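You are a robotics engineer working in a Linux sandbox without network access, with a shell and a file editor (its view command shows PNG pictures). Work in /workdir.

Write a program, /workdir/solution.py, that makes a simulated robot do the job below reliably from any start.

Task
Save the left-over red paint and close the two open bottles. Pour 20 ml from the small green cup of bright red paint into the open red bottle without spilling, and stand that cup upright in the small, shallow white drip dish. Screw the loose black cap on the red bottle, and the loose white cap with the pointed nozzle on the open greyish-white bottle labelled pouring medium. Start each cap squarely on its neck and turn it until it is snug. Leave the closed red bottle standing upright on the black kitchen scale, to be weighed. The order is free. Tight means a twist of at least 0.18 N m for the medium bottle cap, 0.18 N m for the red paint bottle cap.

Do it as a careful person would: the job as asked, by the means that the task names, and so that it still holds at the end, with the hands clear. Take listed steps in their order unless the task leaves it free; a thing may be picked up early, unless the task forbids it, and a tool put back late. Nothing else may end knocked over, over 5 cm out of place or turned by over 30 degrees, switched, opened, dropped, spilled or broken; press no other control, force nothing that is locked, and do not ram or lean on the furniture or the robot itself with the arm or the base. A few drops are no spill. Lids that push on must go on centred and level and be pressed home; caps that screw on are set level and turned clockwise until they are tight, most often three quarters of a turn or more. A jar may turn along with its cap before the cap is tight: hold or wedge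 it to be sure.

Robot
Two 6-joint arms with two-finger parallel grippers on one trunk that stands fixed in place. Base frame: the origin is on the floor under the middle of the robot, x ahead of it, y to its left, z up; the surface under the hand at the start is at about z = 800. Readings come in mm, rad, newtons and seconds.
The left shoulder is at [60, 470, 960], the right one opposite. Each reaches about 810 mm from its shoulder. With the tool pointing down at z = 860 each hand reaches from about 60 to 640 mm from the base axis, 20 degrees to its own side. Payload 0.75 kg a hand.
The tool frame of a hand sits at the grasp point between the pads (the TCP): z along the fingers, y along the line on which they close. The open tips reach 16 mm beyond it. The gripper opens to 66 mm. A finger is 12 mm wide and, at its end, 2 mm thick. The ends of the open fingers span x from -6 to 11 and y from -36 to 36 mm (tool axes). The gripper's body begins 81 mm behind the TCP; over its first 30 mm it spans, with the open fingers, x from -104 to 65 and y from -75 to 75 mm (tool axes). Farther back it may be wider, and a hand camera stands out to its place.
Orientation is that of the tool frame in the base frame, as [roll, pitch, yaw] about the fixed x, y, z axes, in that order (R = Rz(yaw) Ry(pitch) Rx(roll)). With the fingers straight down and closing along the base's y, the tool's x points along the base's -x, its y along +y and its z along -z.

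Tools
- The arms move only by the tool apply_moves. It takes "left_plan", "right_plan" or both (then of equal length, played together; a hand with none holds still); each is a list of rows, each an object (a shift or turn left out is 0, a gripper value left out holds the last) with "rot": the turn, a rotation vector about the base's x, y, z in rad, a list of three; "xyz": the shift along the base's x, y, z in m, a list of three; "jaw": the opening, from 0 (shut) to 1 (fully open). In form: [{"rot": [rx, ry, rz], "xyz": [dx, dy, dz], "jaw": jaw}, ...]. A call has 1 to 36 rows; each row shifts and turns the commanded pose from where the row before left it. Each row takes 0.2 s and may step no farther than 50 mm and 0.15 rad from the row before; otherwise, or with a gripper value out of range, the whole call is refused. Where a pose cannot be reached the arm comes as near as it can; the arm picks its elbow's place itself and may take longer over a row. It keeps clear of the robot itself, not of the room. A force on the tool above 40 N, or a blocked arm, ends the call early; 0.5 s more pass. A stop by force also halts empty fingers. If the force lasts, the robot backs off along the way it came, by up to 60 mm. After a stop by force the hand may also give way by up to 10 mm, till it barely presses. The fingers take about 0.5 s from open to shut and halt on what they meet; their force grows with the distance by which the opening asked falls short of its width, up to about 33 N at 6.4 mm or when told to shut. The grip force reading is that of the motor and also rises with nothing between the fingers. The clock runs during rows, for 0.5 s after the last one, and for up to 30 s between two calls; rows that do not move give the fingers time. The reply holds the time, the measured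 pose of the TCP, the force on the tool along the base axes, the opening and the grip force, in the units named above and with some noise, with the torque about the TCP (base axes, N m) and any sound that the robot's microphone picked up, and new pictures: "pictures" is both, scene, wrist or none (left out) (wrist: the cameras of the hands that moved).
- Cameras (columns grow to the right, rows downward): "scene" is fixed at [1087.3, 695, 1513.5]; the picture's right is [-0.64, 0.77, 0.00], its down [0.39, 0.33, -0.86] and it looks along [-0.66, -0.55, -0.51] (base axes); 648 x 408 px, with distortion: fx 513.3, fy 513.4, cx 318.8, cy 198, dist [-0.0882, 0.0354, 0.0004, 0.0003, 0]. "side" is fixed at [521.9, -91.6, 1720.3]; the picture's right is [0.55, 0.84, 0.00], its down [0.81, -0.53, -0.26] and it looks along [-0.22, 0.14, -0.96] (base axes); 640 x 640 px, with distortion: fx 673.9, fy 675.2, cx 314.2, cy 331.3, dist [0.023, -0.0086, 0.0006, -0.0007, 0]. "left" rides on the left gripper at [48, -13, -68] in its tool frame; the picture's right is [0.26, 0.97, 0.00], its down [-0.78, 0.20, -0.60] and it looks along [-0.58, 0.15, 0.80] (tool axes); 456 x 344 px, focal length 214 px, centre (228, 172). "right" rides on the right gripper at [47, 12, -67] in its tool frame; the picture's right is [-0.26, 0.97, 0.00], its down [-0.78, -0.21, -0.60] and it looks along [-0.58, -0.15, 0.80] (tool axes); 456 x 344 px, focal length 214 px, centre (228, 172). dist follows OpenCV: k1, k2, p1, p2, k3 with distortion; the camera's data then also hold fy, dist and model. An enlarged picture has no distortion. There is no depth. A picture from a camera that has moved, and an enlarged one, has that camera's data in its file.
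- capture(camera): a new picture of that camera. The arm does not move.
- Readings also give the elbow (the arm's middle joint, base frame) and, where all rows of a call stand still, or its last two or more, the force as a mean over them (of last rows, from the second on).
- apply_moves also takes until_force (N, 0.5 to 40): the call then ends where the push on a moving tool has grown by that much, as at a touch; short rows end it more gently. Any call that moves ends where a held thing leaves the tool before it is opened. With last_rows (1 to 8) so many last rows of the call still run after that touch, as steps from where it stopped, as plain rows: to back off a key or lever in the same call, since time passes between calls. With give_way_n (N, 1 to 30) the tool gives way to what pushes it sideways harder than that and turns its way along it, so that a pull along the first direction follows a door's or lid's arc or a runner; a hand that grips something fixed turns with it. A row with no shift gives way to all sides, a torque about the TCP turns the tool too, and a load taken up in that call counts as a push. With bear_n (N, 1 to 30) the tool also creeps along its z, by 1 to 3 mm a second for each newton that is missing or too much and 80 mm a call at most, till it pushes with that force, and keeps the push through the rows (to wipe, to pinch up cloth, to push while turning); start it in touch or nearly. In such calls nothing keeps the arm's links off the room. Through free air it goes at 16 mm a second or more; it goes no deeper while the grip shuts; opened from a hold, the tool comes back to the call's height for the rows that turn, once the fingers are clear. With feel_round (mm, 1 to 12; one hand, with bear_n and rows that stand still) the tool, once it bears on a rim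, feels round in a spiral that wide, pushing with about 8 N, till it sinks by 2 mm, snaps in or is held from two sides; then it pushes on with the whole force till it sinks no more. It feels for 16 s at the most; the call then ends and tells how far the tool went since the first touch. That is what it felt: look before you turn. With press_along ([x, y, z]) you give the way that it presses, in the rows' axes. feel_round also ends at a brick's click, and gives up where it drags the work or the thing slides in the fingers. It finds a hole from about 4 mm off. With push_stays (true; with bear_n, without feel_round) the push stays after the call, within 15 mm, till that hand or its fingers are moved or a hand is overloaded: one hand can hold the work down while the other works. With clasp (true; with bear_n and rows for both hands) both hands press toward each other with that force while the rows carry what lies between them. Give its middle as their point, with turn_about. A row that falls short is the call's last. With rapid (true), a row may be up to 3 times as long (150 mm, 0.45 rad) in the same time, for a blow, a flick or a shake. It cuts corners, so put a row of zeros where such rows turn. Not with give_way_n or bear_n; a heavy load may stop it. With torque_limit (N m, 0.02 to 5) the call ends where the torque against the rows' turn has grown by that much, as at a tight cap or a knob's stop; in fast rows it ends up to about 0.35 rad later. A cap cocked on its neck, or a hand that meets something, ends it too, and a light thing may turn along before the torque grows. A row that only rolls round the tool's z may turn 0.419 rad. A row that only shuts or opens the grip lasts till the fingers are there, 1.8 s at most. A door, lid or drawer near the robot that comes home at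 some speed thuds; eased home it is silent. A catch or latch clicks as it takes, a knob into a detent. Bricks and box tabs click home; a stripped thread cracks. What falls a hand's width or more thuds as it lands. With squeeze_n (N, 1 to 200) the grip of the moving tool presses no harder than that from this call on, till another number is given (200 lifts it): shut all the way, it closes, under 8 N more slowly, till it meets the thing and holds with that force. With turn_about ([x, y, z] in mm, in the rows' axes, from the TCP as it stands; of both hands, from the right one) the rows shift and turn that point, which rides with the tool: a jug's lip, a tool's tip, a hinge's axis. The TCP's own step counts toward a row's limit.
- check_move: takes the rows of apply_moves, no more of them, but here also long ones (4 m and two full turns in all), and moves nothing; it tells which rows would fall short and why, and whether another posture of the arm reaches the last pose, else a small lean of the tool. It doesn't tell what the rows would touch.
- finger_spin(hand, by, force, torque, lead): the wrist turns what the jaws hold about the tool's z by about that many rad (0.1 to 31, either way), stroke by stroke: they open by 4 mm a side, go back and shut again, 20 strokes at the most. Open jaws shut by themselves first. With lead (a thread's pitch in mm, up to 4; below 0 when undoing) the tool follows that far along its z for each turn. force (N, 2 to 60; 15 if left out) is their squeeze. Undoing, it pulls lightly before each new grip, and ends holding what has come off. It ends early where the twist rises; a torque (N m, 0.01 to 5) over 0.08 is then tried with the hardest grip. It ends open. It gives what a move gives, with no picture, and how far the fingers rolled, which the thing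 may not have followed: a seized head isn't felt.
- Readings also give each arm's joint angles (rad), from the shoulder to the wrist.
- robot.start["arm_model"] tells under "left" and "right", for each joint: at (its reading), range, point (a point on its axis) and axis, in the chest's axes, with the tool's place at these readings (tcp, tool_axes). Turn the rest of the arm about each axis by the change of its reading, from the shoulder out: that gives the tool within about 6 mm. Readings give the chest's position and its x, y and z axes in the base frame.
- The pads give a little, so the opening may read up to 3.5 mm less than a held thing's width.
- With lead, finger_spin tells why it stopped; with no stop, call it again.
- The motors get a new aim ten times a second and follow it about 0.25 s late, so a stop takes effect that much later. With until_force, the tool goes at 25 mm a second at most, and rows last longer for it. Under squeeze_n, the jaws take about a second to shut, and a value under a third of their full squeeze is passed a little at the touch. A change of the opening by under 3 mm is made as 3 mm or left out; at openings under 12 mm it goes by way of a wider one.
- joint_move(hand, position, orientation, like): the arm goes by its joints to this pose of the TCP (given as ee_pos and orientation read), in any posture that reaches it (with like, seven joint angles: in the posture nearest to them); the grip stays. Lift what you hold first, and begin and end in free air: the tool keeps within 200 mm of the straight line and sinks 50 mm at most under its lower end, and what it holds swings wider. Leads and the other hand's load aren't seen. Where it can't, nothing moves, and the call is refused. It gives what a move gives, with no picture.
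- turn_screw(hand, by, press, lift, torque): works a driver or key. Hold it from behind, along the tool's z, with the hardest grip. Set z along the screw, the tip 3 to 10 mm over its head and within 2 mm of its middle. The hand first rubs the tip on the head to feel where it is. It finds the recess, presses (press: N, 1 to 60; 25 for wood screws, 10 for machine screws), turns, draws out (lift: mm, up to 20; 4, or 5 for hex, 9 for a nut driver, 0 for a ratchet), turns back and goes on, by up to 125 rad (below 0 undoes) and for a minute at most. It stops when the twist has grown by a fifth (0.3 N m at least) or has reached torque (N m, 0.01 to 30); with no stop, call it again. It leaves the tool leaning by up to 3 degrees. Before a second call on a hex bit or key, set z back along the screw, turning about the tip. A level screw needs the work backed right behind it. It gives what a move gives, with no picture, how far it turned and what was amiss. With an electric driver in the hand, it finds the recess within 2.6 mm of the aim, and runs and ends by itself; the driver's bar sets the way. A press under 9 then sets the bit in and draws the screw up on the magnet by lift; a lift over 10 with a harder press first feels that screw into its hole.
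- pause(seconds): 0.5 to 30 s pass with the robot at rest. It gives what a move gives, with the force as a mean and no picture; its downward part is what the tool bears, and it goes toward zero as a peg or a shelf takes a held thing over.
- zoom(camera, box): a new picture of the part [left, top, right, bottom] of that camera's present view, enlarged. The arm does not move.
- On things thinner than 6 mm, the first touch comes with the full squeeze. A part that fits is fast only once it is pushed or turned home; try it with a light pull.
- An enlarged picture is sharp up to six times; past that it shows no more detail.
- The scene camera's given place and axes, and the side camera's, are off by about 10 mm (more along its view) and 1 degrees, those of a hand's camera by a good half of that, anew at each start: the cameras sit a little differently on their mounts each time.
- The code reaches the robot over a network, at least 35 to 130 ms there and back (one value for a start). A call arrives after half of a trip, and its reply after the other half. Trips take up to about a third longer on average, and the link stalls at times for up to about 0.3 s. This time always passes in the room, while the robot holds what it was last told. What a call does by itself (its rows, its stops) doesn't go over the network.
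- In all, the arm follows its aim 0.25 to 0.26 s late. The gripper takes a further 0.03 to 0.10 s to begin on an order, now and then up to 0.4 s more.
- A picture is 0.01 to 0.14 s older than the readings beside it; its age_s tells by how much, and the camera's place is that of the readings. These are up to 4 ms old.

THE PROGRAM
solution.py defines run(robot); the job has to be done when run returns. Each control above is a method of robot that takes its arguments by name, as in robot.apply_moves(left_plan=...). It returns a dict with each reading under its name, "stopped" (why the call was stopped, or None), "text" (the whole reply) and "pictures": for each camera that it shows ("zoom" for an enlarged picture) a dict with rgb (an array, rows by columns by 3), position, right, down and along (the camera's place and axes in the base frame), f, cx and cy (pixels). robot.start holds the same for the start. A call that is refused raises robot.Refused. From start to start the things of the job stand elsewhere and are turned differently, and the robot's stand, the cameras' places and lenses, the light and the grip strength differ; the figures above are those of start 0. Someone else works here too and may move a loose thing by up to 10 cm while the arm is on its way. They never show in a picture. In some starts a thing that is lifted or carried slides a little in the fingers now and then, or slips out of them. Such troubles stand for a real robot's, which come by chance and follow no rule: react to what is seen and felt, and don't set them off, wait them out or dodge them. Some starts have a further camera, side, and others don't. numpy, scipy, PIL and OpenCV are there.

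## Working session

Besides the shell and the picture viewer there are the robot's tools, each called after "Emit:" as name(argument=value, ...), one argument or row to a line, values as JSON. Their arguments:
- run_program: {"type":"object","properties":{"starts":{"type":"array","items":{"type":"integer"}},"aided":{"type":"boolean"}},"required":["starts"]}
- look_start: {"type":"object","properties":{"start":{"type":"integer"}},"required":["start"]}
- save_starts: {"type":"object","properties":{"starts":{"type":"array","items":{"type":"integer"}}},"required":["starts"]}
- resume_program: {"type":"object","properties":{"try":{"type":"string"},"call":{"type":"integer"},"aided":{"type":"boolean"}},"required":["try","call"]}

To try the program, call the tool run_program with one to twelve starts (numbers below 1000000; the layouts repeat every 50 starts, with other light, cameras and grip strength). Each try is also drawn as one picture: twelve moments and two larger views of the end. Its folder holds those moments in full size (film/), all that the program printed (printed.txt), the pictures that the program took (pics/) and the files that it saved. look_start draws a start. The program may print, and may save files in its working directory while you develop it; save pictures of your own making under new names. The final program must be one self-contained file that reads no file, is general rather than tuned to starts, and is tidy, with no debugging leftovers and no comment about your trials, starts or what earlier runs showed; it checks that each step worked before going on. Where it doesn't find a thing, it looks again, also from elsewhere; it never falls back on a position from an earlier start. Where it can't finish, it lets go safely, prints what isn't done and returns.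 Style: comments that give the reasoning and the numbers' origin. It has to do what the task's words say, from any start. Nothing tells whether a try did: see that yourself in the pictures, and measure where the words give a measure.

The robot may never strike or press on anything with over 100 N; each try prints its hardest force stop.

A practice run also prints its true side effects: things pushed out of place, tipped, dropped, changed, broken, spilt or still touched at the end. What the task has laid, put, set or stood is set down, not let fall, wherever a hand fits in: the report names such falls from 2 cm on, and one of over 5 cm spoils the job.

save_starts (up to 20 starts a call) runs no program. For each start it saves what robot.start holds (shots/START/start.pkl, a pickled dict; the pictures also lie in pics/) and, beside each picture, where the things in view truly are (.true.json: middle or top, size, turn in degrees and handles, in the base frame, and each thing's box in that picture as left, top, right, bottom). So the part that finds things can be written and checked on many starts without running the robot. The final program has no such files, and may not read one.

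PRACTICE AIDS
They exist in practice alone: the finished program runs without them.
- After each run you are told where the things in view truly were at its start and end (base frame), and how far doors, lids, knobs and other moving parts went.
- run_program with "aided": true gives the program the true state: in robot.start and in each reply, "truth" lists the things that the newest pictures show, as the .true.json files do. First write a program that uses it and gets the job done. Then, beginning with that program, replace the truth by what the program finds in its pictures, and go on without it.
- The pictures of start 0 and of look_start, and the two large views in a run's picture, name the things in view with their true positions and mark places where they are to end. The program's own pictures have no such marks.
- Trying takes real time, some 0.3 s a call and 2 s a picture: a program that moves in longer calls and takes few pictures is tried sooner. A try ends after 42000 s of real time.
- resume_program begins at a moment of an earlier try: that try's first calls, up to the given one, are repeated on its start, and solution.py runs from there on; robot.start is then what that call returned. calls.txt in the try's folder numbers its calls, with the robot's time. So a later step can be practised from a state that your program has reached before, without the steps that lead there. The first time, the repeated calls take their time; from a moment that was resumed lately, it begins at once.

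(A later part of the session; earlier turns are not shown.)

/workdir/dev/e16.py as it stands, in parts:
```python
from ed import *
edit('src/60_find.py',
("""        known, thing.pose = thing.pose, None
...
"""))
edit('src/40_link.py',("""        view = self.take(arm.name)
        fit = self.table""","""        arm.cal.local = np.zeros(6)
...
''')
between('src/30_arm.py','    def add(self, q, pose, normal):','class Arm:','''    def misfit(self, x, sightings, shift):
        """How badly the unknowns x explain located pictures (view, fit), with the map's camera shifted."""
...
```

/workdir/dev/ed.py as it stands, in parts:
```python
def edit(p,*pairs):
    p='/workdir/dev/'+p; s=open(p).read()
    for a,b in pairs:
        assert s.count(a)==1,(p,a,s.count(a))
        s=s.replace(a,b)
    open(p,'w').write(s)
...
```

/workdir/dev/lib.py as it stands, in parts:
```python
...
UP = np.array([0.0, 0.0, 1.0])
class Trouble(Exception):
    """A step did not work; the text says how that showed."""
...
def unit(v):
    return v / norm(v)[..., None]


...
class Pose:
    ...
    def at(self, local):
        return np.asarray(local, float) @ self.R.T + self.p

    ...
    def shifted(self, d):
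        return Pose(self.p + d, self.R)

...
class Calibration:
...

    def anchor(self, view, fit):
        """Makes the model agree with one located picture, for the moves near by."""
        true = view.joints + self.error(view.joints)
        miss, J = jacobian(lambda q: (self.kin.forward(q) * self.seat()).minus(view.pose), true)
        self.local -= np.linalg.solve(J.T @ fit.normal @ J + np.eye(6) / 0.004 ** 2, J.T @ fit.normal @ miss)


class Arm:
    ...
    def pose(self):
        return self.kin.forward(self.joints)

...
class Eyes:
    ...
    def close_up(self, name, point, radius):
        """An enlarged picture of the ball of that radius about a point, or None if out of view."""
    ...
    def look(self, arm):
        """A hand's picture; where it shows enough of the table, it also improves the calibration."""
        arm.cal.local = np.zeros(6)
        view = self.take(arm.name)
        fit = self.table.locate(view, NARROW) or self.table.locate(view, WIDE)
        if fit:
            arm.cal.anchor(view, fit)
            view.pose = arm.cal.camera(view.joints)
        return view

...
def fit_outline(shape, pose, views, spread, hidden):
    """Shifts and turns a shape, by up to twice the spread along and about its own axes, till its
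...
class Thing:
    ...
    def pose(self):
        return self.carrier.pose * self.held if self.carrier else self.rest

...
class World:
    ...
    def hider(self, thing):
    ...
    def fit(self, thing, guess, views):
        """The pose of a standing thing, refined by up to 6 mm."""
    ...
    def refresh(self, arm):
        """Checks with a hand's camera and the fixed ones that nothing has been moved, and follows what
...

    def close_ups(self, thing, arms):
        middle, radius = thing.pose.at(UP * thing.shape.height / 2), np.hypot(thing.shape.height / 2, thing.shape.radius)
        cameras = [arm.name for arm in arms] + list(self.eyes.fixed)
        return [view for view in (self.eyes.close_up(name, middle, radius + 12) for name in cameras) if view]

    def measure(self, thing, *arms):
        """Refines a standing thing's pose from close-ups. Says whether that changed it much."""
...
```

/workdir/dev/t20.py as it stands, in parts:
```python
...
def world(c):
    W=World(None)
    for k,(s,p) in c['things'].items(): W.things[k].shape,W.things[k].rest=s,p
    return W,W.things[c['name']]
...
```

```bash
cd /workdir; cat dev/src/80_job.py
```

```text
# ---------------------------------------------------------------- handling things

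class Hands:
    """Takes, carries and sets down things, and checks each of these steps."""

    def __init__(self, robot):
        self.link = Link(robot)
        self.arms = {name: Arm(self.link, name) for name in ("left", "right")}
        self.eyes = Eyes(self.link, self.arms)
        self.world = World(self.eyes)
        self.planner = None

    def travel(self, arm, goal):
        for q in Room(self.world, arm).route(goal):
            arm.swing(q)

    def park(self, arm):
        if abs(arm.parking - arm.joints).max() > 0.15:
            self.travel(arm, arm.parking)
            arm.reset(arm.parking)

    def look_closer(self):
        """Pictures from the free hands, high over the table."""
        views = []
        for arm in self.arms.values():
            if not arm.load:
                for q in survey_joints(arm):
                    self.travel(arm, q)
                    views.append(self.eyes.look(arm))
                self.park(arm)
        return views

    def look_around(self):
        """The first time, this calibrates the cameras and the arms."""
        self.world.find_all(self.eyes.overview() if self.eyes.ready else self.eyes.survey(), self.look_closer)
        self.planner = self.planner or Planner(self.world)

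    def make_reachable(self, thing, *plans):
        """For a thing at which no plan(pose) has a stance: brings it elsewhere, or a bottle out of its way."""
        for plan in plans:
            stopover = self.planner.stopover(thing, plan)
            if stopover:
                return self.bring(thing, *stopover, direct=True)
        move = self.planner.out_of_the_way(thing)
        if not move:
            raise Trouble(f"no hand can get at the {thing.name} as it stands")
        self.bring(*move, direct=True)

    def grasp(self, thing, plan, squeeze=None):
        """Closes a hand on a thing in the stance that plan(pose) chooses, and returns that arm."""
        for _ in range(5):
            stance = plan(thing.pose)
            for arm in self.planner.free_arms():
                if not stance or arm is not stance.arm:
                    self.park(arm)
            if not stance:
                self.make_reachable(thing, plan)
                continue
            arm, back = stance.arm, drawn_back(thing, stance.grip)
            arm.jaws(OPEN)
            self.travel(arm, stance.joints)
            arm.settle(thing.pose * back, within=3)
            if self.world.refresh(arm) or self.world.measure(thing, arm):
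                continue
            # The fingertips are lined up just before they pass the thing, and again at the grip.
            arm.go(thing.pose * back.shifted(back.axis * 15), 50, within=1, height=2)
            arm.go(thing.pose * stance.grip, 50, within=1, height=1.2)
            arm.load, thing.home = thing, thing.home or thing.pose
            arm.jaws(0, squeeze or thing.squeeze)
            # The pads give up to 3.5 mm, and a paper cup some more.
            width = 2 * np.interp(stance.grip.at(PAD)[2], thing.shape.heights, thing.shape.radii.mean(1))
            if not -8 < arm.gap - width < 4:
                raise Trouble(f"the fingers closed to {arm.gap:.0f} mm on the {thing.name}, which is {width:.0f} mm wide")
            # Closing has drawn the thing, or the soft arm, to the middle between the fingers.
            thing.carrier, thing.held, thing.width = arm, arm.pose.inverse() * thing.pose, arm.gap
            thing.held.p[1] -= thing.held.at(UP * stance.grip.at(PAD)[2])[1]
            return arm
        raise Trouble(f"the {thing.name} can't be gripped")

    def take(self, thing, plan):
        arm = self.grasp(thing, plan)
        arm.go(arm.pose.shifted(UP * HOVER), 40, within=3)
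        self.check_hold(arm)
        return arm

    @staticmethod
    def check_hold(arm):
        if arm.gap < arm.load.width - 6:
            raise Trouble(f"the {arm.load.name} has slipped out of the fingers")

    def carry(self, arm, goal):
        thing = arm.load
        way = Room(self.world, arm, [thing]).carry(thing, thing.held.inverse(), arm.pose, arm.joints, goal)
        if way is None:
            raise Trouble(f"there is no free way for the {thing.name}")
        for pose in way:
            arm.go(pose, 90, within=4)
            self.check_hold(arm)

    def delivery(self, arm, place, yaws=AROUND):
        thing = arm.load
        return Room(self.world, arm, [thing]).delivery(thing, thing.held.inverse(), arm.pose, arm.joints, place, yaws)

    def put(self, arm, place, yaws=AROUND, support=None):
        """Stands the carried thing at a place, which is in the support's frame if there is one."""
        def target():
            return support.pose.at(place) if support else place
        thing = arm.load
        for _ in range(6):
            stance = self.delivery(arm, target(), yaws)
            if not stance:
                raise Trouble(f"the {thing.name} can't be set down there as it is held")
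            self.carry(arm, stance.pose.shifted(UP * HOVER))
            if self.world.refresh(arm) or self.world.measure_held(thing, arm):
                continue
            if support and support.round:
                self.world.measure(support, arm)
            goal, grip = Pose(target(), stance.pose.R), thing.held.inverse()
            # Lined up closely above the dish's rim; inside it only roughly, as a jerk could lift the cup out.
            for height, within in ((13, 1), (5, 2.5)):
                arm.go(goal.shifted(UP * height) * grip, 25, within=within, height=2 * within, point=thing.held.p)
            for _ in range(3):
                arm.line(goal.shifted(-UP * 1.5) * grip, 15)
                if thing.pose.p[2] < goal.p[2] + 1:
                    break
            self.check_hold(arm)
            # What has met something on its way down stays high, or has turned between the fingers.
            self.world.measure_held(thing, arm)
            if thing.upright and thing.pose.p[2] < goal.p[2] + 4:
                return self.release(arm)
            arm.line(arm.pose.shifted(UP * HOVER), 30)
        raise Trouble(f"the {thing.name} doesn't come to stand where it should")

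    def release(self, arm):
        """Opens the hand on a standing thing, draws it back and parks it."""
        thing = arm.load
        if thing.carrier is arm:
            thing.rest, thing.carrier = self.world.stood(thing), None
        arm.jaws(OPEN)
        arm.load = None
        back = thing.pose * drawn_back(thing, thing.pose.inverse() * arm.pose)
        # At the end of its reach the arm has to draw in as well.
        ways = [back.shifted(-inward * heading(bearing(back.p - arm.kin.shoulder))) for inward in (0, 8, 20)]
        arm.line(next((way for way in ways if arm.straight(arm.pose, way, 60, arm.joints)), back), 60)
        self.park(arm)

    def bring(self, thing, place, yaws=AROUND, support=None, direct=False):
        """Moves a thing to a place, by way of another unless direct, and sees that it stands there."""
        def target():
            return support.pose.at(place) if support else place

        def plan(pose):
            stance = self.planner.transfer(thing, pose, target(), yaws)
            if direct and not stance:
                raise Trouble(f"no hand can move the {thing.name}")
            return stance
        if thing.carrier and not self.delivery(thing.carrier, target(), yaws):
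            self.set_aside(thing.carrier)
        self.put(thing.carrier or self.take(thing, plan), place, yaws, support)
        self.check_standing(thing)

    def check_standing(self, thing):
        """Where the fixed cameras don't show a thing standing as it was left, a hand looks from above."""
        try:
            self.world.measure(thing)
        except Trouble:
            stance = cheapest(cheapest(Room(self.world, arm, [thing]).grips(thing, thing.pose, TILTS[:5]))
                              for arm in self.planner.free_arms())
            if not stance:
                raise
            self.travel(stance.arm, stance.joints)
            self.eyes.look(stance.arm)
            self.world.measure(thing, stance.arm)
            self.park(stance.arm)

    def set_aside(self, arm):
        for place in self.planner.spots(arm.load)[::2]:
            if self.delivery(arm, place):
                return self.put(arm, place)
        raise Trouble(f"there is no room to set the {arm.load.name} down")

    def let_go(self):
        """Leaves both hands empty and parked, whatever they were doing; the higher hand goes first.
        What is in the air is set down, not dropped."""
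        for arm in sorted(self.arms.values(), key=lambda arm: -arm.pose.p[2]):
            thing = arm.load
            if (thing and thing.carrier is arm and arm.gap > thing.width - 6
                    and thing.pose.p[2] > self.world.on_surface(thing.pose.p, thing)[2] + 4):
                self.set_aside(arm)
            elif thing:
                self.release(arm)
            self.park(arm)


# ---------------------------------------------------------------- the job

ML = 20
DENSITY = 1.33  # g/ml, from weighing known volumes of this paint on the scale
TIGHT = 0.3  # N m: the 0.18 asked, and a margin for the running friction that the stop counts in
# A cap drops this far (mm) over its neck to the thread, and goes down by so much more till it is tight.
DROP, THREAD = 9.4, 4.0


class Job(Hands):
    def __init__(self, robot):
        super().__init__(robot)
        self.scale, self.cup, self.dish, self.red, self.medium = map(
            self.world.things.get, ("scale", "cup", "dish", "red bottle", "medium bottle"))
        self.caps = {self.red: self.world.things["black cap"], self.medium: self.world.things["white cap"]}
        self.tare = None  # the scale's reading before any paint was poured
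        self.tilted = 22  # how far the cup has been emptied (degrees); filled to 1 cm below its rim it runs at 24

    def steps(self):
        return [("find the things", self.look_around),
                ("pour 20 ml into the red bottle", self.pour),
                ("stand the cup in the dish", self.cup_to_dish),
                ("close the red bottle", partial(self.close, self.red)),
                ("stand the red bottle on the scale", self.red_to_scale),
                ("close the medium bottle", partial(self.close, self.medium)),
                ("put the medium bottle back", self.medium_home),
                ("see that all is still in place", self.last_look)]

    def red_to_scale(self):
        if norm(self.red.pose.p - self.scale.pose.at(PAN)) > 30:
            self.bring(self.red, PAN, support=self.scale)

    def cup_to_dish(self):
        if not self.world.cup_in_dish():
            self.bring(self.cup, UP * DISH_FLOOR, support=self.dish)
        if not self.world.cup_in_dish():
            raise Trouble("the cup doesn't stand squarely in the dish")

    def medium_home(self):
        """It was only moved to be worked on, so it goes back where it stood, facing as it did."""
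        home = self.medium.home
        off = self.medium.pose.minus(home)
        if norm(off[:3]) > 30 or norm(off[3:]) > 0.35:
            places = home.p + np.array(list(product((0, -15, 15), (0, -15, 15), [0])))
            for place in self.planner.free(self.medium, places, home.p, 8)[:1]:
                self.bring(self.medium, place, bearing(home.R[:, 0]) + np.array([0, -0.12, 0.12]))

    def last_look(self):
        self.look_around()
        self.cup_to_dish()
        self.red_to_scale()

    # -------- pouring

    def weigh(self, cameras):
        """The scale's reading or None, from the first of the cameras that shows it; that one moves to the front."""
        for name in list(cameras):
            view = self.eyes.close_up(name, self.scale.pose.at(DISPLAY), 45)
            grams = view and read_display(view, self.scale.pose)
            if grams is not None:
                cameras.sort(key=lambda camera: camera != name)
                return grams
        return None

    def tip(self, arm, pouring, start, end, rate):
        """Tilts the cup from start to end (degrees) at a rate (degrees a second)."""
        tilts = start + (end - start) * arm.eased(abs(end - start) / (0.2 * rate))
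        path = arm.kin.trace([pouring.cup(degrees) * self.cup.held.inverse() for degrees in tilts], arm.joints)
        if path is None:
            raise Trouble("the arm can't tilt the cup so far")
        arm.follow(path, rest=0)

    def pour(self):
        """The bottle stands on the scale, so that the scale tells how much has gone in."""
        def poured():
            for _ in range(3):
                grams = self.weigh(cameras)
                if grams is not None:
                    self.tare = grams if self.tare is None else self.tare
                    return (grams - self.tare) / DENSITY
            raise Trouble("no camera can read the scale")
        self.red_to_scale()
        arm = self.take(self.cup, self.planner.pour_grip)
        for _ in range(4):
            best = self.planner.pouring(Room(self.world, arm, [self.cup]), self.cup.held.inverse(), arm.pose, arm.joints)
            if not best:
                raise Trouble("the cup can't be brought to the bottle as it is held")
            _, pouring, path = best
            self.carry(arm, pouring.ready())
            if not self.world.refresh(arm):
                break
        if norm(self.red.pose.p - self.scale.pose.at(PAN)) > 50:
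            raise Trouble("the red bottle no longer stands on the scale's pan")
        watcher = self.planner.free_arms()[0]
        cameras = [watcher.name, *self.eyes.fixed]
        watcher.jaws(OPEN)
        for lookout in self.planner.lookouts(watcher, arm, path):
            self.travel(watcher, lookout)
            self.eyes.look(watcher)
            if self.weigh(cameras[:1]) is not None:
                break
        for doses in count():
            ml = poured()  # this reading is sure, since the cup is too far off to touch the bottle
            if ml > ML - 2:
                print(f"{ml:.1f} ml poured")
                return self.park(watcher)
            if doses == 3:
                raise Trouble(f"only {ml:.0f} ml have arrived in the bottle")
            self.world.measure(self.red, arm, watcher)
            self.world.measure_held(self.cup, arm, watcher)
            arm.go(pouring.cup(0) * self.cup.held.inverse(), 30, within=2)
            self.dose(arm, pouring, poured, ml)
            arm.line(pouring.ready() * self.cup.held.inverse(), 30)

    def dose(self, arm, pouring, poured, first):
        """Tilts in steps till paint runs; what has run out at that tilt then tells the tilt for the
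        rest. No step is under 6 degrees, because the thick paint stalls at the lip after smaller ones."""
        tilt, ml = 0, first
        self.tilted -= 4  # the cup may sit a little differently than the last time
        try:
            while ml < ML - 2:
                if self.tilted >= Pouring.TILT[-1]:
                    raise Trouble(f"the cup is empty after {ml:.0f} ml")
                self.tilted = max(self.tilted + 6, pouring.tilt_for(self.tilted, ML - ml) if ml > first + 1.5 else 0)
                self.tip(arm, pouring, tilt, self.tilted, 8)
                tilt = self.tilted
                arm.settle(pouring.cup(tilt) * self.cup.held.inverse(), 2, self.cup.held.at(Pouring.LIP), tries=2)
                self.check_hold(arm)
                readings = [poured()]
                while readings[-1] < ML - 0.5 and (len(readings) < 3 or readings[-1] > readings[-3] + 0.5):
                    self.link.call("pause", seconds=0.7)
                    readings.append(poured())
                ml = max(readings[-2:])
        finally:
            # Tilted back a little, the cup stays over the mouth till the last drops have fallen.
            self.tip(arm, pouring, tilt, max(tilt - 15, 0), 20)
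            self.link.call("pause", seconds=3)
            self.tip(arm, pouring, max(tilt - 15, 0), 0, 12)

    # -------- closing

    def close(self, bottle):
        """One hand holds the bottle on the table, since it would turn along, and the other screws."""
        cap = self.caps[bottle]
        for _ in range(4):
            works = self.planner.work_places(bottle, cap)
            _, place, holder, turner, fetch = works[0]
            if cap.joined or fetch(cap.pose):
                break
            self.make_reachable(cap, *[work.fetch for work in works])
        if place is not None:
            self.bring(bottle, place)
        self.grasp(bottle, partial(self.planner.side_hold, holder, bottle), 28)
        holder.line(holder.pose.shifted(-UP * 3), 15)  # the soft arm would let the bottle float
        if cap.joined:
            self.over_cap(bottle, cap, turner)
        else:
            self.take(cap, partial(self.planner.cap_grip, turner, cap, [], []))
            self.start_cap(bottle, cap, turner)
        self.tighten(bottle, cap, turner)
        self.release(turner)
        self.release(holder)
        self.check_standing(bottle)

    def start_cap(self, bottle, cap, turner):
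        """Sets the cap squarely on the neck and gives it half a turn; from then on it is part of the bottle."""
        def sunk():
            return (bottle.pose.at(UP * bottle.shape.height) - cap.pose.p)[2]
        for _ in range(3):
            # The hand stops short, where its camera still sees the mouth beyond the cap.
            top = self.planner.on_neck(turner, cap, bottle.pose.at(UP * bottle.shape.height))
            self.carry(turner, top.shifted(UP * 25 - top.R[:, 0] * 25) * cap.held)
            self.eyes.look(turner)
            self.world.measure_held(cap, turner)
            if cap.held.axis @ -UP < np.cos(0.08) or norm(cap.held.p[:2]) > 4:
                raise Trouble(f"the {cap.name} sits askew in the fingers")
            self.world.measure(bottle, turner)
            top = top.shifted(bottle.pose.at(UP * bottle.shape.height) - (top * cap.held).p)
            for height in (12, 4):
                turner.go(top.shifted(UP * height), 25, within=0.9, height=2.5, point=cap.held.p, tries=3)
            turner.line(top.shifted(-UP * 3), 10)
            self.check_hold(turner)
            turner.jaws(0)
            turner.bear(6)
            if sunk() < DROP - 4:  # with under a millimetre of play, it often catches on the rim
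                turner.bear(6, feel_round=4)
            if sunk() > DROP - 4:
                # A cap that is on straight runs freely for well over half a turn; a cocked one jams.
                start = turner.rolled
                if not self.screw(turner, 2.5):
                    bottle.put_on(cap, bottle.shape.height - DROP - THREAD)
                    turner.load = bottle
                    return
                turner.bear(2, start - turner.rolled - 0.1)
            turner.relax()
            turner.line(top.shifted(UP * 20), 20)
        raise Trouble(f"the {cap.name} won't go on squarely")

    def over_cap(self, bottle, cap, turner):
        """Brings the open hand round a cap that is already on its neck."""
        top = self.planner.on_neck(turner, cap, bottle.pose.at(UP * (bottle.shape.height - cap.shape.height + 2)))
        above = turner.kin.inverse(top.shifted(UP * (cap.shape.height + 10)))
        if above is None:
            raise Trouble(f"the {cap.name} is out of reach")
        turner.jaws(OPEN)
        self.travel(turner, above)
        turner.load = bottle
        turner.go(top, 40, height=1.5)

    @staticmethod
    def screw(turner, angle):
        """Turns a cap clockwise under a light push, which follows the thread down; says whether its
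        twist reached TIGHT."""
        stopped = turner.bear(5, angle, torque_limit=TIGHT)
        if stopped and "torque grew" not in stopped:
            raise Trouble(f"the {turner.name} arm was {stopped}")
        return bool(stopped)

    def tighten(self, bottle, cap, turner):
        """Turns stroke by stroke. A cap that binds in the fingers can feign a stop, so each stop is tried
        with a fresh grip and a slow stroke; as that begins without twist, it also feels all of it."""
        stopped = False
        for _ in range(7):
            turner.jaws(0)
            if abs(turner.gap - 2 * cap.shape.radius) > 4:
                raise Trouble(f"the fingers don't hold the {cap.name}")
            start, trial = turner.rolled, stopped
            stopped = self.screw(turner, 1.8 if trial else min(3.5, STROKE - start))
            if trial and stopped and turner.rolled < start + 0.3:  # the wrist and the pads give less than that
                return
            turner.relax()
            turner.jaws(2 * cap.shape.radius + 14)
            turner.play([turner.command - turner.roll(STROKE + turner.rolled)])
            # The fingertips must stay above the cap's edge, or they would grip the bottle's shoulder.
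            foot = bottle.pose.at(UP * (bottle.shape.height - cap.shape.height + 1))
            turner.settle(self.planner.on_neck(turner, cap, foot), within=2.5)
        raise Trouble(f"the {cap.name} turns and turns without getting tight")


def run(robot):
    """Whatever goes wrong in a step, the robot sets down what it holds, looks at everything anew and
    takes the step up from how things stand then; after five such tries in a row it gives up."""
    job = Job(robot)
    steps, failures = job.steps(), 0
    while steps and failures < 5:
        name, step = steps[0]
        try:
            if failures:
                job.let_go()
                job.look_around()
            step()
            steps, failures = steps[1:], 0
        except Exception as trouble:
            print(f"Trying to {name}: {trouble}")
            failures += 1
    if steps:
        try:
            job.let_go()
        except Exception as trouble:
            print(f"Keeping hold rather than dropping anything: {trouble}")
        print("Not done: " + "; ".join(name for name, _ in steps))
```

```bash
cd /workdir; cat dev/dbg.py dev/noside.py dev/build.sh dev/nt.sh dev/ed.py dev/mockall.sh; cat dev/replay.py dev/t25.py dev/t30.py
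```

```text
# ---- development helpers
import pickle, time, io, traceback, os
np.set_printoptions(suppress=True,precision=2,linewidth=170)
LOG=[]; TAG=['']; CALLS=[0]; MOVES=[]; NOTES=[]; JOB=[None]; TRUTH={}
TRUE={'scale':'kitchen scale','cup':'red paint cup','dish':'shallow drip dish','red bottle':'red paint bottle','medium bottle':'pouring medium bottle','black cap':'red paint bottle cap','white cap':'medium bottle cap'}
class _Pickler(pickle.Pickler):
    def persistent_id(self,o):
        if o is ROBOT[0] and o is not None: return 'robot'
        if isinstance(o,type) and globals().get(o.__name__) is o and o.__name__ not in ('Rotation','product'): return 'class '+o.__name__
class _Unpickler(pickle.Unpickler):
    def persistent_load(self,k): return ROBOT[0] if k=='robot' else globals()[k[6:]]
ROBOT=[None]
def save(path,o):
    with open(path,'wb') as f: _Pickler(f).dump(o)
def restore(path): return _Unpickler(open(path,'rb')).load()
def now(): return JOB[0].link.readings.get('time_s',0) if JOB[0] else 0
def note(*a):
    NOTES.append('%6.1f #%d '%(now(),CALLS[0])+' '.join(str(x) for x in a))
    with open('notes.txt','a') as f: f.write(NOTES[-1]+'\n')
_take=Eyes.take
def _logged(self,name,box=None):
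    v=_take(self,name,box); v.time=self.link.readings.get('time_s'); v.tag=TAG[0]; v.box=box; v.call=CALLS[0]; v.fits=[]
    LOG.append(v)
    if len(LOG)>45: LOG[-46]=light(LOG[-46])
    return v
Eyes.take=_logged
_call=Link.call
def _counted(self,control,**a):
    CALLS[0]+=1
    r=_call(self,control,**a)
    for t in r.get('truth') or []: TRUTH[t['name']]=dict(t,call=CALLS[0])
    if 'sound' in r.get('text','').lower() or 'hear' in r.get('text','').lower(): note('SOUND',[l for l in r['text'].split('\n') if 'sound' in l.lower() or 'hear' in l.lower()])
    return r
Link.call=_counted
_send=Arm.send
def _tracked(self,rows,**o):
    q0=self.read_joints(); s=None
    try: _send(self,rows,**o)
    except Trouble as e: s=str(e); note('STOPPED',s,self.pose.p); raise
    finally: MOVES.append(dict(arm=self.name,n=len(rows),q0=q0,q=self.read_joints(),cmd=self.command,lags=self.lags.copy(),pose=self.pose,gap=self.gap,o=o,stopped=s,F=self.reading('wrist_force'),T=self.reading('wrist_torque'),tag=TAG[0],t=now(),call=CALLS[0]))
Arm.send=_tracked
def vs_truth(thing):
    t=TRUTH.get(TRUE[thing.name])
    if not t or CALLS[0]-t['call']>5 or 'centre' not in t: return ''
    return 'true-mine %s tilt %s'%((np.array(t['centre'])-thing.pose.at(UP*thing.shape.height/2)).round(1),t.get('tilt'))
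def _traced(cls,name,after=None):
    f=getattr(cls,name)
    def g(self,*a,**k):
        old=TAG[0]; TAG[0]=name+':'+','.join(getattr(x,'name','') for x in a if hasattr(x,'name')); n=len(LOG); t0=time.process_time()
        before=a[0].pose if a and isinstance(a[0],Thing) else None
        try:
            r=f(self,*a,**k)
            note(TAG[0],after(self,a,r,before) if after else '','cpu %.0f'%(time.process_time()-t0) if time.process_time()-t0>4 else '')
            return r
        except Trouble as e:
            note(TAG[0],'TROUBLE',e); raise
        finally:
            if cls is World:
                for v in LOG[n:]: v.fits=[(t.shape,t.pose) for t in ([a[0]] if before else self.others())]
            TAG[0]=old
    setattr(cls,name,g)
def _m(self,a,r,before):
    d=a[0].pose.minus(before)
    return 'at %s moved %s %s deg tilt %.1f like %.2f %s'%(a[0].pose.p.round(1),d[:3].round(1),np.degrees(d[3:]).round(1),np.degrees(np.arccos(min(1,a[0].pose.axis[2]))),LIKE[0],vs_truth(a[0]))
LIKE=[0]
_like=World.likeness
def _l(self,*a):
    r=_like(self,*a); LIKE[0]=r[0]; return r
World.likeness=_l
_traced(World,'measure',_m); _traced(World,'measure_held',_m)
_traced(World,'refresh',lambda s,a,r,b:r)
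_traced(World,'search',lambda s,a,r,b:'%s %s %s'%(r,a[0].pose and a[0].pose.p.round(),vs_truth(a[0]) if r else ''))
_traced(Arm,'jaws',lambda s,a,r,b:'%s %s -> %.1f F %s'%(s.name,a,s.gap,s.reading('finger_force')))
for _n in ('carry','put','release','take','check_standing'): _traced(Hands,_n)
_traced(Job,'weigh',lambda s,a,r,b:'%s %s'%(r,a[0][0]))
_traced(Job,'tip',lambda s,a,r,b:'%.1f -> %.1f'%(a[2],a[3]))
_bear=Arm.bear
def _b(self,*a,**k):
    p0=self.pose.p; r0=self.rolled; r=_bear(self,*a,**k)
    note('  bear',self.name,np.round(a,2),k,'moved',(self.pose.p-p0).round(1),'z %.1f rolled %.2f'%(self.pose.p[2],self.rolled-r0),'T',self.reading('wrist_torque'),r and r[24:70]); return r
Arm.bear=_b
_settle=Arm.settle
def _s(self,goal,*a,**k):
    n=CALLS[0]; off=Pose(k.get('point',a[1] if len(a)>1 else (0,0,0))); m0=(goal*off).minus(self.pose*off); _settle(self,goal,*a,**k); m=(goal*off).minus(self.pose*off)
    note('  settle',self.name,(goal*off).p.round(),m0[:3].round(1),'->',m[:3].round(1),'%.1fdeg'%np.degrees(norm(m[3:])),'n',CALLS[0]-n,'F',np.round(self.reading('wrist_force')))
Arm.settle=_s
def light(v):
    if v.rgb.ndim<3: return v
    w=View.__new__(View); w.__dict__.update({k:x for k,x in v.__dict__.items() if k!='edges'})
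    w.rgb=cv2.imencode('.jpg',v.rgb,[cv2.IMWRITE_JPEG_QUALITY,96,cv2.IMWRITE_JPEG_SAMPLING_FACTOR,cv2.IMWRITE_JPEG_SAMPLING_FACTOR_444])[1]; return w
def dump():
    save('log.pkl',[light(v) for v in LOG]); save('moves.pkl',MOVES)
RESUME=None; STOP=None
_steps=Job.steps
def _steps_(self):
    JOB[0]=self; steps=_steps(self); first=0
    def wrapped(k,n,f):
        def g():
            if k==STOP: raise KeyboardInterrupt
            note('=====',k,n)
            if k: save('state_%d.pkl'%k,(self,k,CALLS[0]))
            try: return f()
            except Trouble: raise
            except Exception: note(traceback.format_exc()[-900:]); print('BUG',traceback.format_exc()[-400:]); raise
        return g
    return [(n,wrapped(k,n,f)) for k,(n,f) in enumerate(steps)][getattr(self,'first',0):]
Job.steps=_steps_
_run=run; _Job=Job
def run(robot):
    ROBOT[0]=robot
    if RESUME:
        job,k,CALLS[0]=restore(RESUME); job.first=k; job.link.readings.update(robot.start)
        Job.__init__=lambda self,robot:None
        Job.__new__=lambda cls,*a:job if a else object.__new__(cls)
    try: _run(robot)
    except KeyboardInterrupt: pass
    except Exception: print(traceback.format_exc()[-900:])
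    finally: dump(); print('time',now(),'calls',CALLS[0],'pics',len(LOG),'cpu',round(time.process_time()))

_run2=run
def run(robot):
    robot.start['pictures'].pop('side',None)
    print(list(robot.start['pictures']))
    _run2(robot)
#!/bin/bash
# build.sh [extra files]: library (+ extras) -> solution.py
cd /workdir; cat dev/src/*.py > dev/lib.py; cat dev/lib.py "$@" > solution.py; python3 -m py_compile solution.py
#!/bin/bash
# nt.sh RUN from to : notes, weighings folded
sed -n "/===== $2/,/===== $3/p" /workdir/runs/$1/notes.txt | awk '{if ($3=="weigh:") printf "%s%s ",$4,($5=="right"||$5=="left")?"":substr($5,1,2); else print}' | cut -c1-${4:-190}
def edit(p,*pairs):
    p='/workdir/dev/'+p; s=open(p).read()
    for a,b in pairs:
        assert s.count(a)==1,(p,a,s.count(a))
        s=s.replace(a,b)
    open(p,'w').write(s)
def between(p,a,b,new):
    p='/workdir/dev/'+p; s=open(p).read(); i=s.index(a); j=s.index(b,i) if b else len(s)
    open(p,'w').write(s[:i]+new+s[j:])
#!/bin/bash
# mockall.sh from to
cd /workdir/dev; export OMP_NUM_THREADS=1 OPENBLAS_NUM_THREADS=1
python3 mock.py "range($1,$2,2)" > m_a.txt 2>&1 &
python3 mock.py "range($1+1,$2,2)" > m_b.txt 2>&1; wait
cat m_a.txt m_b.txt | grep -v "ml poured" | sed 's/ q45=[-0-9.,]*//; s/ rows / /' | cut -c1-210
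"""Replays a run's survey offline, with or without the side camera."""
from off import *
import os
from PIL import Image
def given(run,name):
    j=json.load(open(rundir(run)+f'/pics/000_{name}.json')); j['rgb']=np.array(Image.open(rundir(run)+f'/pics/000_{name}.png').convert('RGB')); return View(j)
def replay(run,side=True,survey=None):
    job,k,calls=restore(rundir(run)+'/state_1.pkl'); V=load(run); eyes=job.eyes
    first=[v for v in V if v.call<=calls]; old=dict(eyes.fixed)
    if not side: eyes.fixed.pop('side',None)
    for n in eyes.fixed: eyes.fixed[n]=eyes.lens[n].pose=given(run,n).pose
    queue={n:[v for v in first if v.name==n and v.box is None] for n in ('left','right','scene','side')}
    def take(name,box=None):
        v=queue[name].pop(0); v.__dict__.pop('support',None)
        v.pose=eyes.fixed[name] if name in eyes.fixed else eyes.arms[name].cal.camera(v.joints); return v
    def quarters(name):
        vs=[v for v in first if v.name==name and v.box is not None][:4]
        for v in vs: v.pose=eyes.fixed[name]
        return vs
    eyes.take,eyes.quarters=take,quarters
    for arm in job.arms.values():
        arm.reset=arm.swing=lambda *a:None; arm.cal=Calibration(arm.kin,arm.cal.mount)
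    (survey or Eyes.survey)(eyes)
    return job,[v for v in V if v.call>calls],old,first
RUNS=[os.path.basename(r) for r in sorted(glob.glob('/workdir/runs/0[23]*')) if os.path.exists(r+'/state_1.pkl') and os.path.exists(r+'/log.pkl') and r[-11:-8]>='029']
def frame(run):
    import re
    a=[[float(x) for x in m.split()] for m in re.findall(r'#\d\d search:\w.*true-mine \[(.*?)\]',open(rundir(run)+'/notes.txt').read())]
    return np.median(a,0) if a else np.zeros(3)*np.nan
if __name__=='__main__':
    os.makedirs('/tmp/rep',exist_ok=True)
    class _P(pickle.Pickler):
        def persistent_id(self,o):
            if isinstance(o,type) and getattr(lib,o.__name__,None) is o and o.__name__ not in ('Rotation','product'): return 'class '+o.__name__
    for run in RUNS[int(sys.argv[1])::2]:
        for side in (1,0):
            if side and run.startswith('037'): continue
            try: job,V,old,first=replay(run,side)
            except Trouble as e: print(run,side,'ERR',repr(e)); continue
            p=np.array([400,0,800.]); off=frame(run)+p-(job.eyes.fixed['scene']*old['scene'].inverse()).at(p)
            print(run,side,[[int(getattr(v,'support',0)) for v in first if v.name==n][:4] for n in job.arms],[len(a.cal.sightings) for a in job.arms.values()],off.round(1),flush=True)
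            cals={n:a.cal for n,a in job.arms.items()}
            with open(f'/tmp/rep/{run}_{side}.pkl','wb') as f: _P(f).dump((job.eyes.table,cals))
"""consistency of the cameras after a replayed survey"""
from replay import *
import re
def truth(run):
    T={}
    for n,p,d in re.findall(r'#\d\d search:([a-z ]+) True \[(.*?)\] true-mine \[(.*?)\]',open(rundir(run)+'/notes.txt').read()):
        T.setdefault(n,np.array(p.split(),float)+np.array(d.split(),float))
    return T
def judge(job,first,run):
    W=World(job.eyes); out=[]
    for n,t in W.things.items(): t.rest=job.world.things[n].rest
    names=['red bottle','cup','black cap','white cap','dish']
    groups={c:[v for v in first if (v.name==c or c=='hand' and v.name in job.arms) and (v.box is not None or c=='hand')] for c in ['hand',*job.eyes.fixed]}
    allv=sum(groups.values(),[])
    for n in names:
        t=W.things[n]
        for _ in range(2): t.pose=fit_outline(t.shape,t.pose,allv,[3,3,0,0,0,0 if t.round else .1],W.hider(t))[0]
    sc=np.mean([fit_outline(W.things[n].shape,W.things[n].pose,allv,[.3,.3,0,0,0,0],W.hider(W.things[n]))[1] for n in names])
    t=W.things['red bottle']; mouth=Shape([(14.85,0),(14.85,8),(13.35,8)],[1,2])
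    for c,vs in groups.items():
        p=t.pose.shifted(UP*141.4); q=fit_outline(mouth,p,vs,[2,2,0,0,0,0],W.hider(t))[0]
        out.append((q.p-p.p)[:2])
    d=[norm(o-out[0]) for o in out[1:]]
    return sc,d
if __name__=='__main__':
    import importlib
    R=[r for r in RUNS if not r.startswith(('036_start66','036_start70','036_start72'))]
    for run in R[int(sys.argv[1])::2]:
        for side in eval(sys.argv[2]):
            if side and run.startswith('037'): continue
            if len(sys.argv)>3:
                job,k,calls=restore(rundir(run)+'/state_1.pkl'); first=[v for v in load(run) if v.call<=calls]
            else:
                try: job,V,old,first=replay(run,side)
                except Trouble as e: print(run,side,'ERR',e); continue
            sc,d=judge(job,first,run)
            if len(sys.argv)==3:
                class _P(pickle.Pickler):
                    def persistent_id(self,o):
                        if isinstance(o,type) and getattr(lib,o.__name__,None) is o and o.__name__ not in ('Rotation','product'): return 'class '+o.__name__
                with open(f'/tmp/rep/{run}_{side}.pkl','wb') as f: _P(f).dump((job.eyes.table,{n:a.cal for n,a in job.arms.items()}))
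            print(run,side,'score %.3f'%sc,np.round(d,1),[sum(int(getattr(v,'support',0)) for v in first if v.name==n) for n in job.arms],flush=True)
from t10 import *
from replay import RUNS
for run in RUNS[int(sys.argv[1])::2]:
    job,k,calls=restore(rundir(run)+'/state_1.pkl')
    for W,g in scenes(run):
        if not g[0].tag.startswith('measure:') or g[0].name not in('left','right') or g[0].joints[4]>-0.6 or 'bottle' not in g[0].tag: continue
        t=W.things[name_of(g[0].fits[0][0])]; p=t.pose; hid=W.hider(t); arm=job.arms[g[0].name]
        tool=g[0].pose*arm.cal.seat().inverse()
        if tool.axis[2]<-.3: continue
        h,s=fit_outline(t.shape,p,g[:1],[4,4,0,0,0,0],hid)
        f,s2=fit_outline(t.shape,p,g[1:],[3,3,0,0,0,0],hid)
        keep=g[0].pose; arm.cal.local=np.zeros(6); g[0].pose=arm.cal.camera(g[0].joints); h0,s0=fit_outline(t.shape,p,g[:1],[4,4,0,0,0,0],hid); g[0].pose=keep
        print(run,g[0].call,t.name[:3],g[0].name[0],'hand-used',((h.p-p.p)@tool.R)[1:].round(1),'%.2f like %.2f'%(s,W.likeness(t,h,g[:1])[0]),'| hand-fixed',((h.p-f.p)@tool.R)[1:].round(1),'| no local',((h0.p-f.p)@tool.R)[1:].round(1),flush=True)
```

```bash
cd /workdir/dev; python3 - <<'E'
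from ed import *
edit('src/30_arm.py',
('''    def anchor(self, view, fit):
        """Makes the model agree with one located picture, for the moves near by."""
''','''    def anchor(self, view, normal):
        """Makes the model agree with one picture's pose, as far as the normal matrix of its fit says
        that this is known. It serves for the moves near by."""
'''),
('''np.linalg.solve(J.T @ fit.normal @ J + np.eye(6) / 0.004 ** 2, J.T @ fit.normal @ miss)''','''np.linalg.solve(J.T @ normal @ J + np.eye(6) / 0.004 ** 2, J.T @ normal @ miss)'''))
edit('src/40_link.py',('arm.cal.anchor(view, fit)','arm.cal.anchor(view, fit.normal)'))
edit('src/60_find.py',
('''    def close_ups(self, thing, arms):
        middle, radius = thing.pose.at(UP * thing.shape.height / 2), np.hypot(thing.shape.height / 2, thing.shape.radius)
        cameras = [arm.name for arm in arms] + list(self.eyes.fixed)
        return [view for view in (self.eyes.close_up(name, middle, radius + 12) for name in cameras) if view]
''','''    def close_up(self, thing, camera):
        half = thing.shape.height / 2
        return self.eyes.close_up(camera, thing.pose.at(UP * half), np.hypot(half, thing.shape.radius) + 12)

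    def close_ups(self, thing, arms):
        cameras = [arm.name for arm in arms] + list(self.eyes.fixed)
        return list(filter(None, (self.close_up(thing, camera) for camera in cameras)))

    def line_up(self, thing, arm):
        """Where a hand's camera sees no table, a standing thing serves as its landmark instead. That
        only tells the hand's error across the line of sight, which is the one that fingers can't afford."""
        view = self.close_up(thing, arm.name)
        seen, strength = fit_outline(thing.shape, thing.pose, [view] if view else [], [4, 4, 0, 0, 0, 0],
                                     self.hider(thing))
        if strength < self.FOUND:
            raise Trouble(f"the {thing.name} is not seen before the {arm.name} hand")
        sight = thing.pose.at(UP * thing.shape.height / 2) - view.pose.p
        across = unit(np.cross(UP, sight))
        view.pose = view.pose.shifted(across * (across @ (thing.pose.p - seen.p)))
        sureness = np.r_[across, np.cross(sight, across)] / 0.5  # an outline is good to half a millimetre
        arm.cal.anchor(view, np.outer(sureness, sureness))
'''))
edit('src/80_job.py',
('''            if self.world.refresh(arm) or self.world.measure(thing, arm):
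                continue
            # The fingertips''','''            if self.world.refresh(arm):
                continue
            if not arm.cal.local.any():  # from the side, the hand's picture can't be matched to the table
                self.world.line_up(thing, arm)
            elif self.world.measure(thing, arm):
                continue
            # The fingertips'''))
E
cat src/*.py > lib.py; cat t10.py off.py; sed -n 1,200p mock.py
```

```text
from off import *
import itertools,os,collections
def groups(V):
    out=[]
    for v in V:
        if out and out[-1][-1].tag==v.tag and out[-1][-1].call==v.call-1 and v.name not in [w.name for w in out[-1]]: out[-1].append(v)
        else: out.append([v])
    return out
def name_of(sh):
    r,h=sh.radius,sh.height
    return 'scale' if r>100 else 'dish' if h<12 else 'black cap' if h<17 else 'white cap' if h<50 else 'cup' if h<60 else 'medium bottle' if r>29 else 'red bottle'
def scenes(run):
    W=World(None)
    for g in groups(load(run)):
        if not g[0].fits: continue
        if g[0].tag.startswith('refresh'):
            for t in W.things.values(): t.rest=None
        for sh,p in g[0].fits:
            t=W.things[name_of(sh)]; t.shape,t.rest=sh,p
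        yield W,g
if __name__=='__main__':
    S=collections.defaultdict(list); rng=np.random.default_rng(0)
    for run in sorted(glob.glob('/workdir/runs/033*')+glob.glob('/workdir/runs/029*')):
        if not os.path.exists(run+'/log.pkl'): continue
        for W,g in scenes(run):
            kind=g[0].tag.split(':')[0]; key=(run[-2:],g[0].call)
            if kind in('measure','measure_held'):
                t=W.things[name_of(g[0].fits[0][0])]
                S[t.name,kind].append((*W.likeness(t,t.pose,g),*key))
                if kind=='measure':
                    S[t.name,'measure noside'].append((*W.likeness(t,t.pose,[v for v in g if v.name!='side']),*key))
            elif kind=='refresh':
                for t in W.others():
                    if t.pose.p[2]>819: continue
                    l=W.likeness(t,t.pose,g)
                    if l[1]>.5: S[t.name,'refresh'].append((*l,*key))
                    if t.name in('medium bottle','white cap','dish'):
                        a=rng.uniform(0,7); p=Pose(W.on_surface(t.pose.p+heading(a)*rng.uniform(20,100)),t.pose.R)
                        if W.room_for(t,p):
                            l=W.likeness(t,p,g)
                            if l[1]>.5: S[t.name,'null'].append((*l,*key)); S[t.name,'null fit'].append((*W.likeness(t,W.fit(t,p,g,3),g),*key))
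    pickle.dump(dict(S),open('/tmp/S.pkl','wb'))
    for k in sorted(S):
        a=sorted(S[k],reverse='null' in k[1]); print(k,len(a),np.percentile([x[0] for x in a],[5,50,95]),['%.2f/%.1f %s#%d'%x for x in a[:4]])
import sys,pickle,glob,json,time; sys.path.insert(0,'/workdir/dev')
from lib import *
import lib
from mont import mont
np.set_printoptions(suppress=True,precision=2,linewidth=170)
class _U(pickle.Unpickler):
    def persistent_load(self,k): return None if k=='robot' else getattr(lib,k[6:])
def restore(p): return _U(open(p,'rb')).load()
def rundir(r): return r if '/' in r else sorted(glob.glob('/workdir/runs/'+r+'*'))[0]
def load(run):
    V=restore(rundir(run)+'/log.pkl')
    for v in V: v.rgb=cv2.imdecode(v.rgb,1)
    return V
def bgr(v): return v.rgb[...,::-1].copy()
def draw(v,shape,pose,scale=2,col=(0,255,0),im=None,gain=1.4):
    if im is None: im=cv2.resize(np.clip(bgr(v)*gain,0,255).astype(np.uint8),None,fx=scale,fy=scale,interpolation=cv2.INTER_CUBIC)
    P,_=shape.outline(pose.inverse().at(v.pose.p))
    for u in (v.pixels(pose.at(P))+.5)*scale-.5:
        if abs(u).max()<1e4: cv2.circle(im,(int(u[0]*16),int(u[1]*16)),14,col,-1,cv2.LINE_AA,4)
    return im
def crop(im,v,c,rad,scale,size=400):
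    u=(v.pixels(c)+.5)*scale; r=v.f*rad/norm(c-v.pose.p)*scale
    M=np.array([[size/2/r,0,size/2-u[0]*size/2/r],[0,size/2/r,size/2-u[1]*size/2/r]])
    return cv2.warpAffine(im,M,(size,size),flags=cv2.INTER_LINEAR)
"""Planner test with ideal arms and perfect knowledge."""
from layouts import *
import lib, traceback
TRUE={'scale':'kitchen scale','cup':'red paint cup','dish':'shallow drip dish','red bottle':'red paint bottle','medium bottle':'pouring medium bottle','black cap':'red paint bottle cap','white cap':'medium bottle cap'}
class Robot:
    class Refused(Exception): pass
    def __init__(s,start): s.start=pickle.load(open(f'/workdir/shots/{start}/start.pkl','rb'))
    def pause(s,seconds): return {}
EV=[]; ST={}
def joints(self):
    if not hasattr(self,'q'): self.q=Arm.read_joints0(self); self.g=66
    return self.q.copy()
Arm.read_joints0=Arm.read_joints; Arm.read_joints=lambda self,pose=None: joints(self)
Arm.gap=property(lambda self:(joints(self),self.g)[1])
def follow(self,path,rest=1):
    W=ST['job'].world
    room=Room(W,self,[self.load] if self.load else [])
    for q in path:
        if (q<self.kin.low).any() or (q>self.kin.high).any(): EV.append('RANGE')
        if not ST.get('close'):
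            c=room.clearance(q,self.g)
            if c<ST['least'][0] and not (self.g==66 and c>-3 and -self.kin.forward(q).axis[2]<0.2 and self.kin.forward(q).p[2]<900 or self.kin.forward(q).p[2]>950 and ST['step'].startswith('close') and c>-3): ST['least']=(float(round(c,1)),ST['step'],self.name)
        self.command=self.q=np.array(q); ST['rows']+=1
Arm.follow=Arm.play=follow
Arm.reset=lambda self,q: follow(self,[q])
def jaws(self,gap,squeeze=200):
    self.g=gap
    if gap==0:
        t=self.load
        if t.carrier: self.g=35.; return
        z=t.pose.inverse().at(self.pose.at(PAD))[2]
        self.g=2*np.interp(z,t.shape.heights,t.shape.radii.mean(1))-2
        EV.append('%s:%s%.1f'%(self.name[0].upper(),t.name.split()[0][:3],np.arccos(-self.pose.axis[2].clip(-1,1))))
Arm.jaws=jaws
Eyes.look=lambda *a: None
def survey(self):
    [a.reset(a.parking) for a in self.arms.values()]; self.ready=True
Eyes.survey=survey
def find_all(self,*a):
    for n,t in self.things.items():
        if t.pose is None and not t.joined:
            d=ST['T'][TRUE[n]]; t.pose=Pose(np.r_[d['centre'][:2],800],rot_z(np.radians(d.get('yaw',0)+{'cup':19,'scale':90}.get(n,0))))
    rng=ST['rng']
    if ST['slides']: ST['slid']=1
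    if rng and not ST.get('moved') and not ST['slides']>0 and 'slid' not in ST:
        ST['moved']=1
        t=self.things[rng.choice(['cup','red bottle','medium bottle','black cap','white cap','dish'])]
        for _ in range(100):
            p=t.pose.p+heading(rng.uniform(0,6.3))*rng.uniform(40,100); sc=self.things['scale'].pose.p
            if sc[0]-150+t.shape.radius<p[0]<sc[0]+200 and all(norm(o.pose.at(o.shape.skin)[:,:2]-p[:2]).min()>t.shape.radius+15 for o in self.others(t)) and self.on_surface(p)[2]==800:
                t.pose=Pose(p,t.pose.R); EV.append('moved '+t.name); break
World.find_all=find_all; Eyes.quarters=lambda *a:[]
World.refresh=lambda *a,**k: False
World.measure=lambda *a,**k: None
def measure_held(self,t,*arms):
    rng=ST['rng']; g=t.pose
    if not rng or not ST.get('slides') or rng.random()>0.3 or g.p[2]<self.on_surface(g.p,t)[2]+12: return False
    ST['slides']-=1
    tool=t.carrier.pose; ang,drop={'cup':(.27,5),'red bottle':(.07,20),'medium bottle':(.05,5)}.get(t.name,(.56,1))
    ang*=rng.choice([-1,1])*rng.uniform(.5,1); EV.append('SLIDE %s %.2f'%(t.name,ang))
    t.pose=g.shifted(-g.axis*drop*rng.uniform(.5,1)).turned_about(tool.at(PAD),turn(tool.R[:,1]*ang))
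    return self.differ(t.pose,g)
World.measure_held=measure_held
Job.weigh=lambda *a: 150+27*ST.get('poured',0)
def dose(self,arm,pouring,poured,first):
    ST['poured']=1
    self.tip(arm,pouring,0,60,20); EV.append('q45=%.1f,%.1f'%tuple(arm.joints[3:5])); self.tip(arm,pouring,60,80,20); self.tip(arm,pouring,80,0,20)
Job.dose=dose
exec(open('/workdir/dev/mock_extra.py').read())
_lk=Planner.lookouts
def lk(*a):
    q=list(_lk(*a))
    if len(q)<2: EV.append('LOOKOUTS%d'%len(q))
    return q
Planner.lookouts=lk
_steps=Job.steps
def steps(self):
    ST['job']=self
    def wrap_(n,f):
        def g():
            ST['step']=n; EV.append('|'); return f()
        return g
    return [(n,wrap_(n,f)) for n,f in _steps(self)]
Job.steps=steps
if __name__=='__main__':
  for s in eval(sys.argv[1]):
    EV.clear(); ST.clear(); ST.update(T=layout(s%50),least=(99,),rows=0,slides=3*(s>=100),rng=np.random.default_rng(s) if s>=50 else None); t0=time.time()
    try: lib.run(Robot(s%50))
    except Exception: traceback.print_exc()
    print(s,' '.join(EV),ST['least'],ST['rows'],'rows %.0fs'%(time.time()-t0),flush=True)
```

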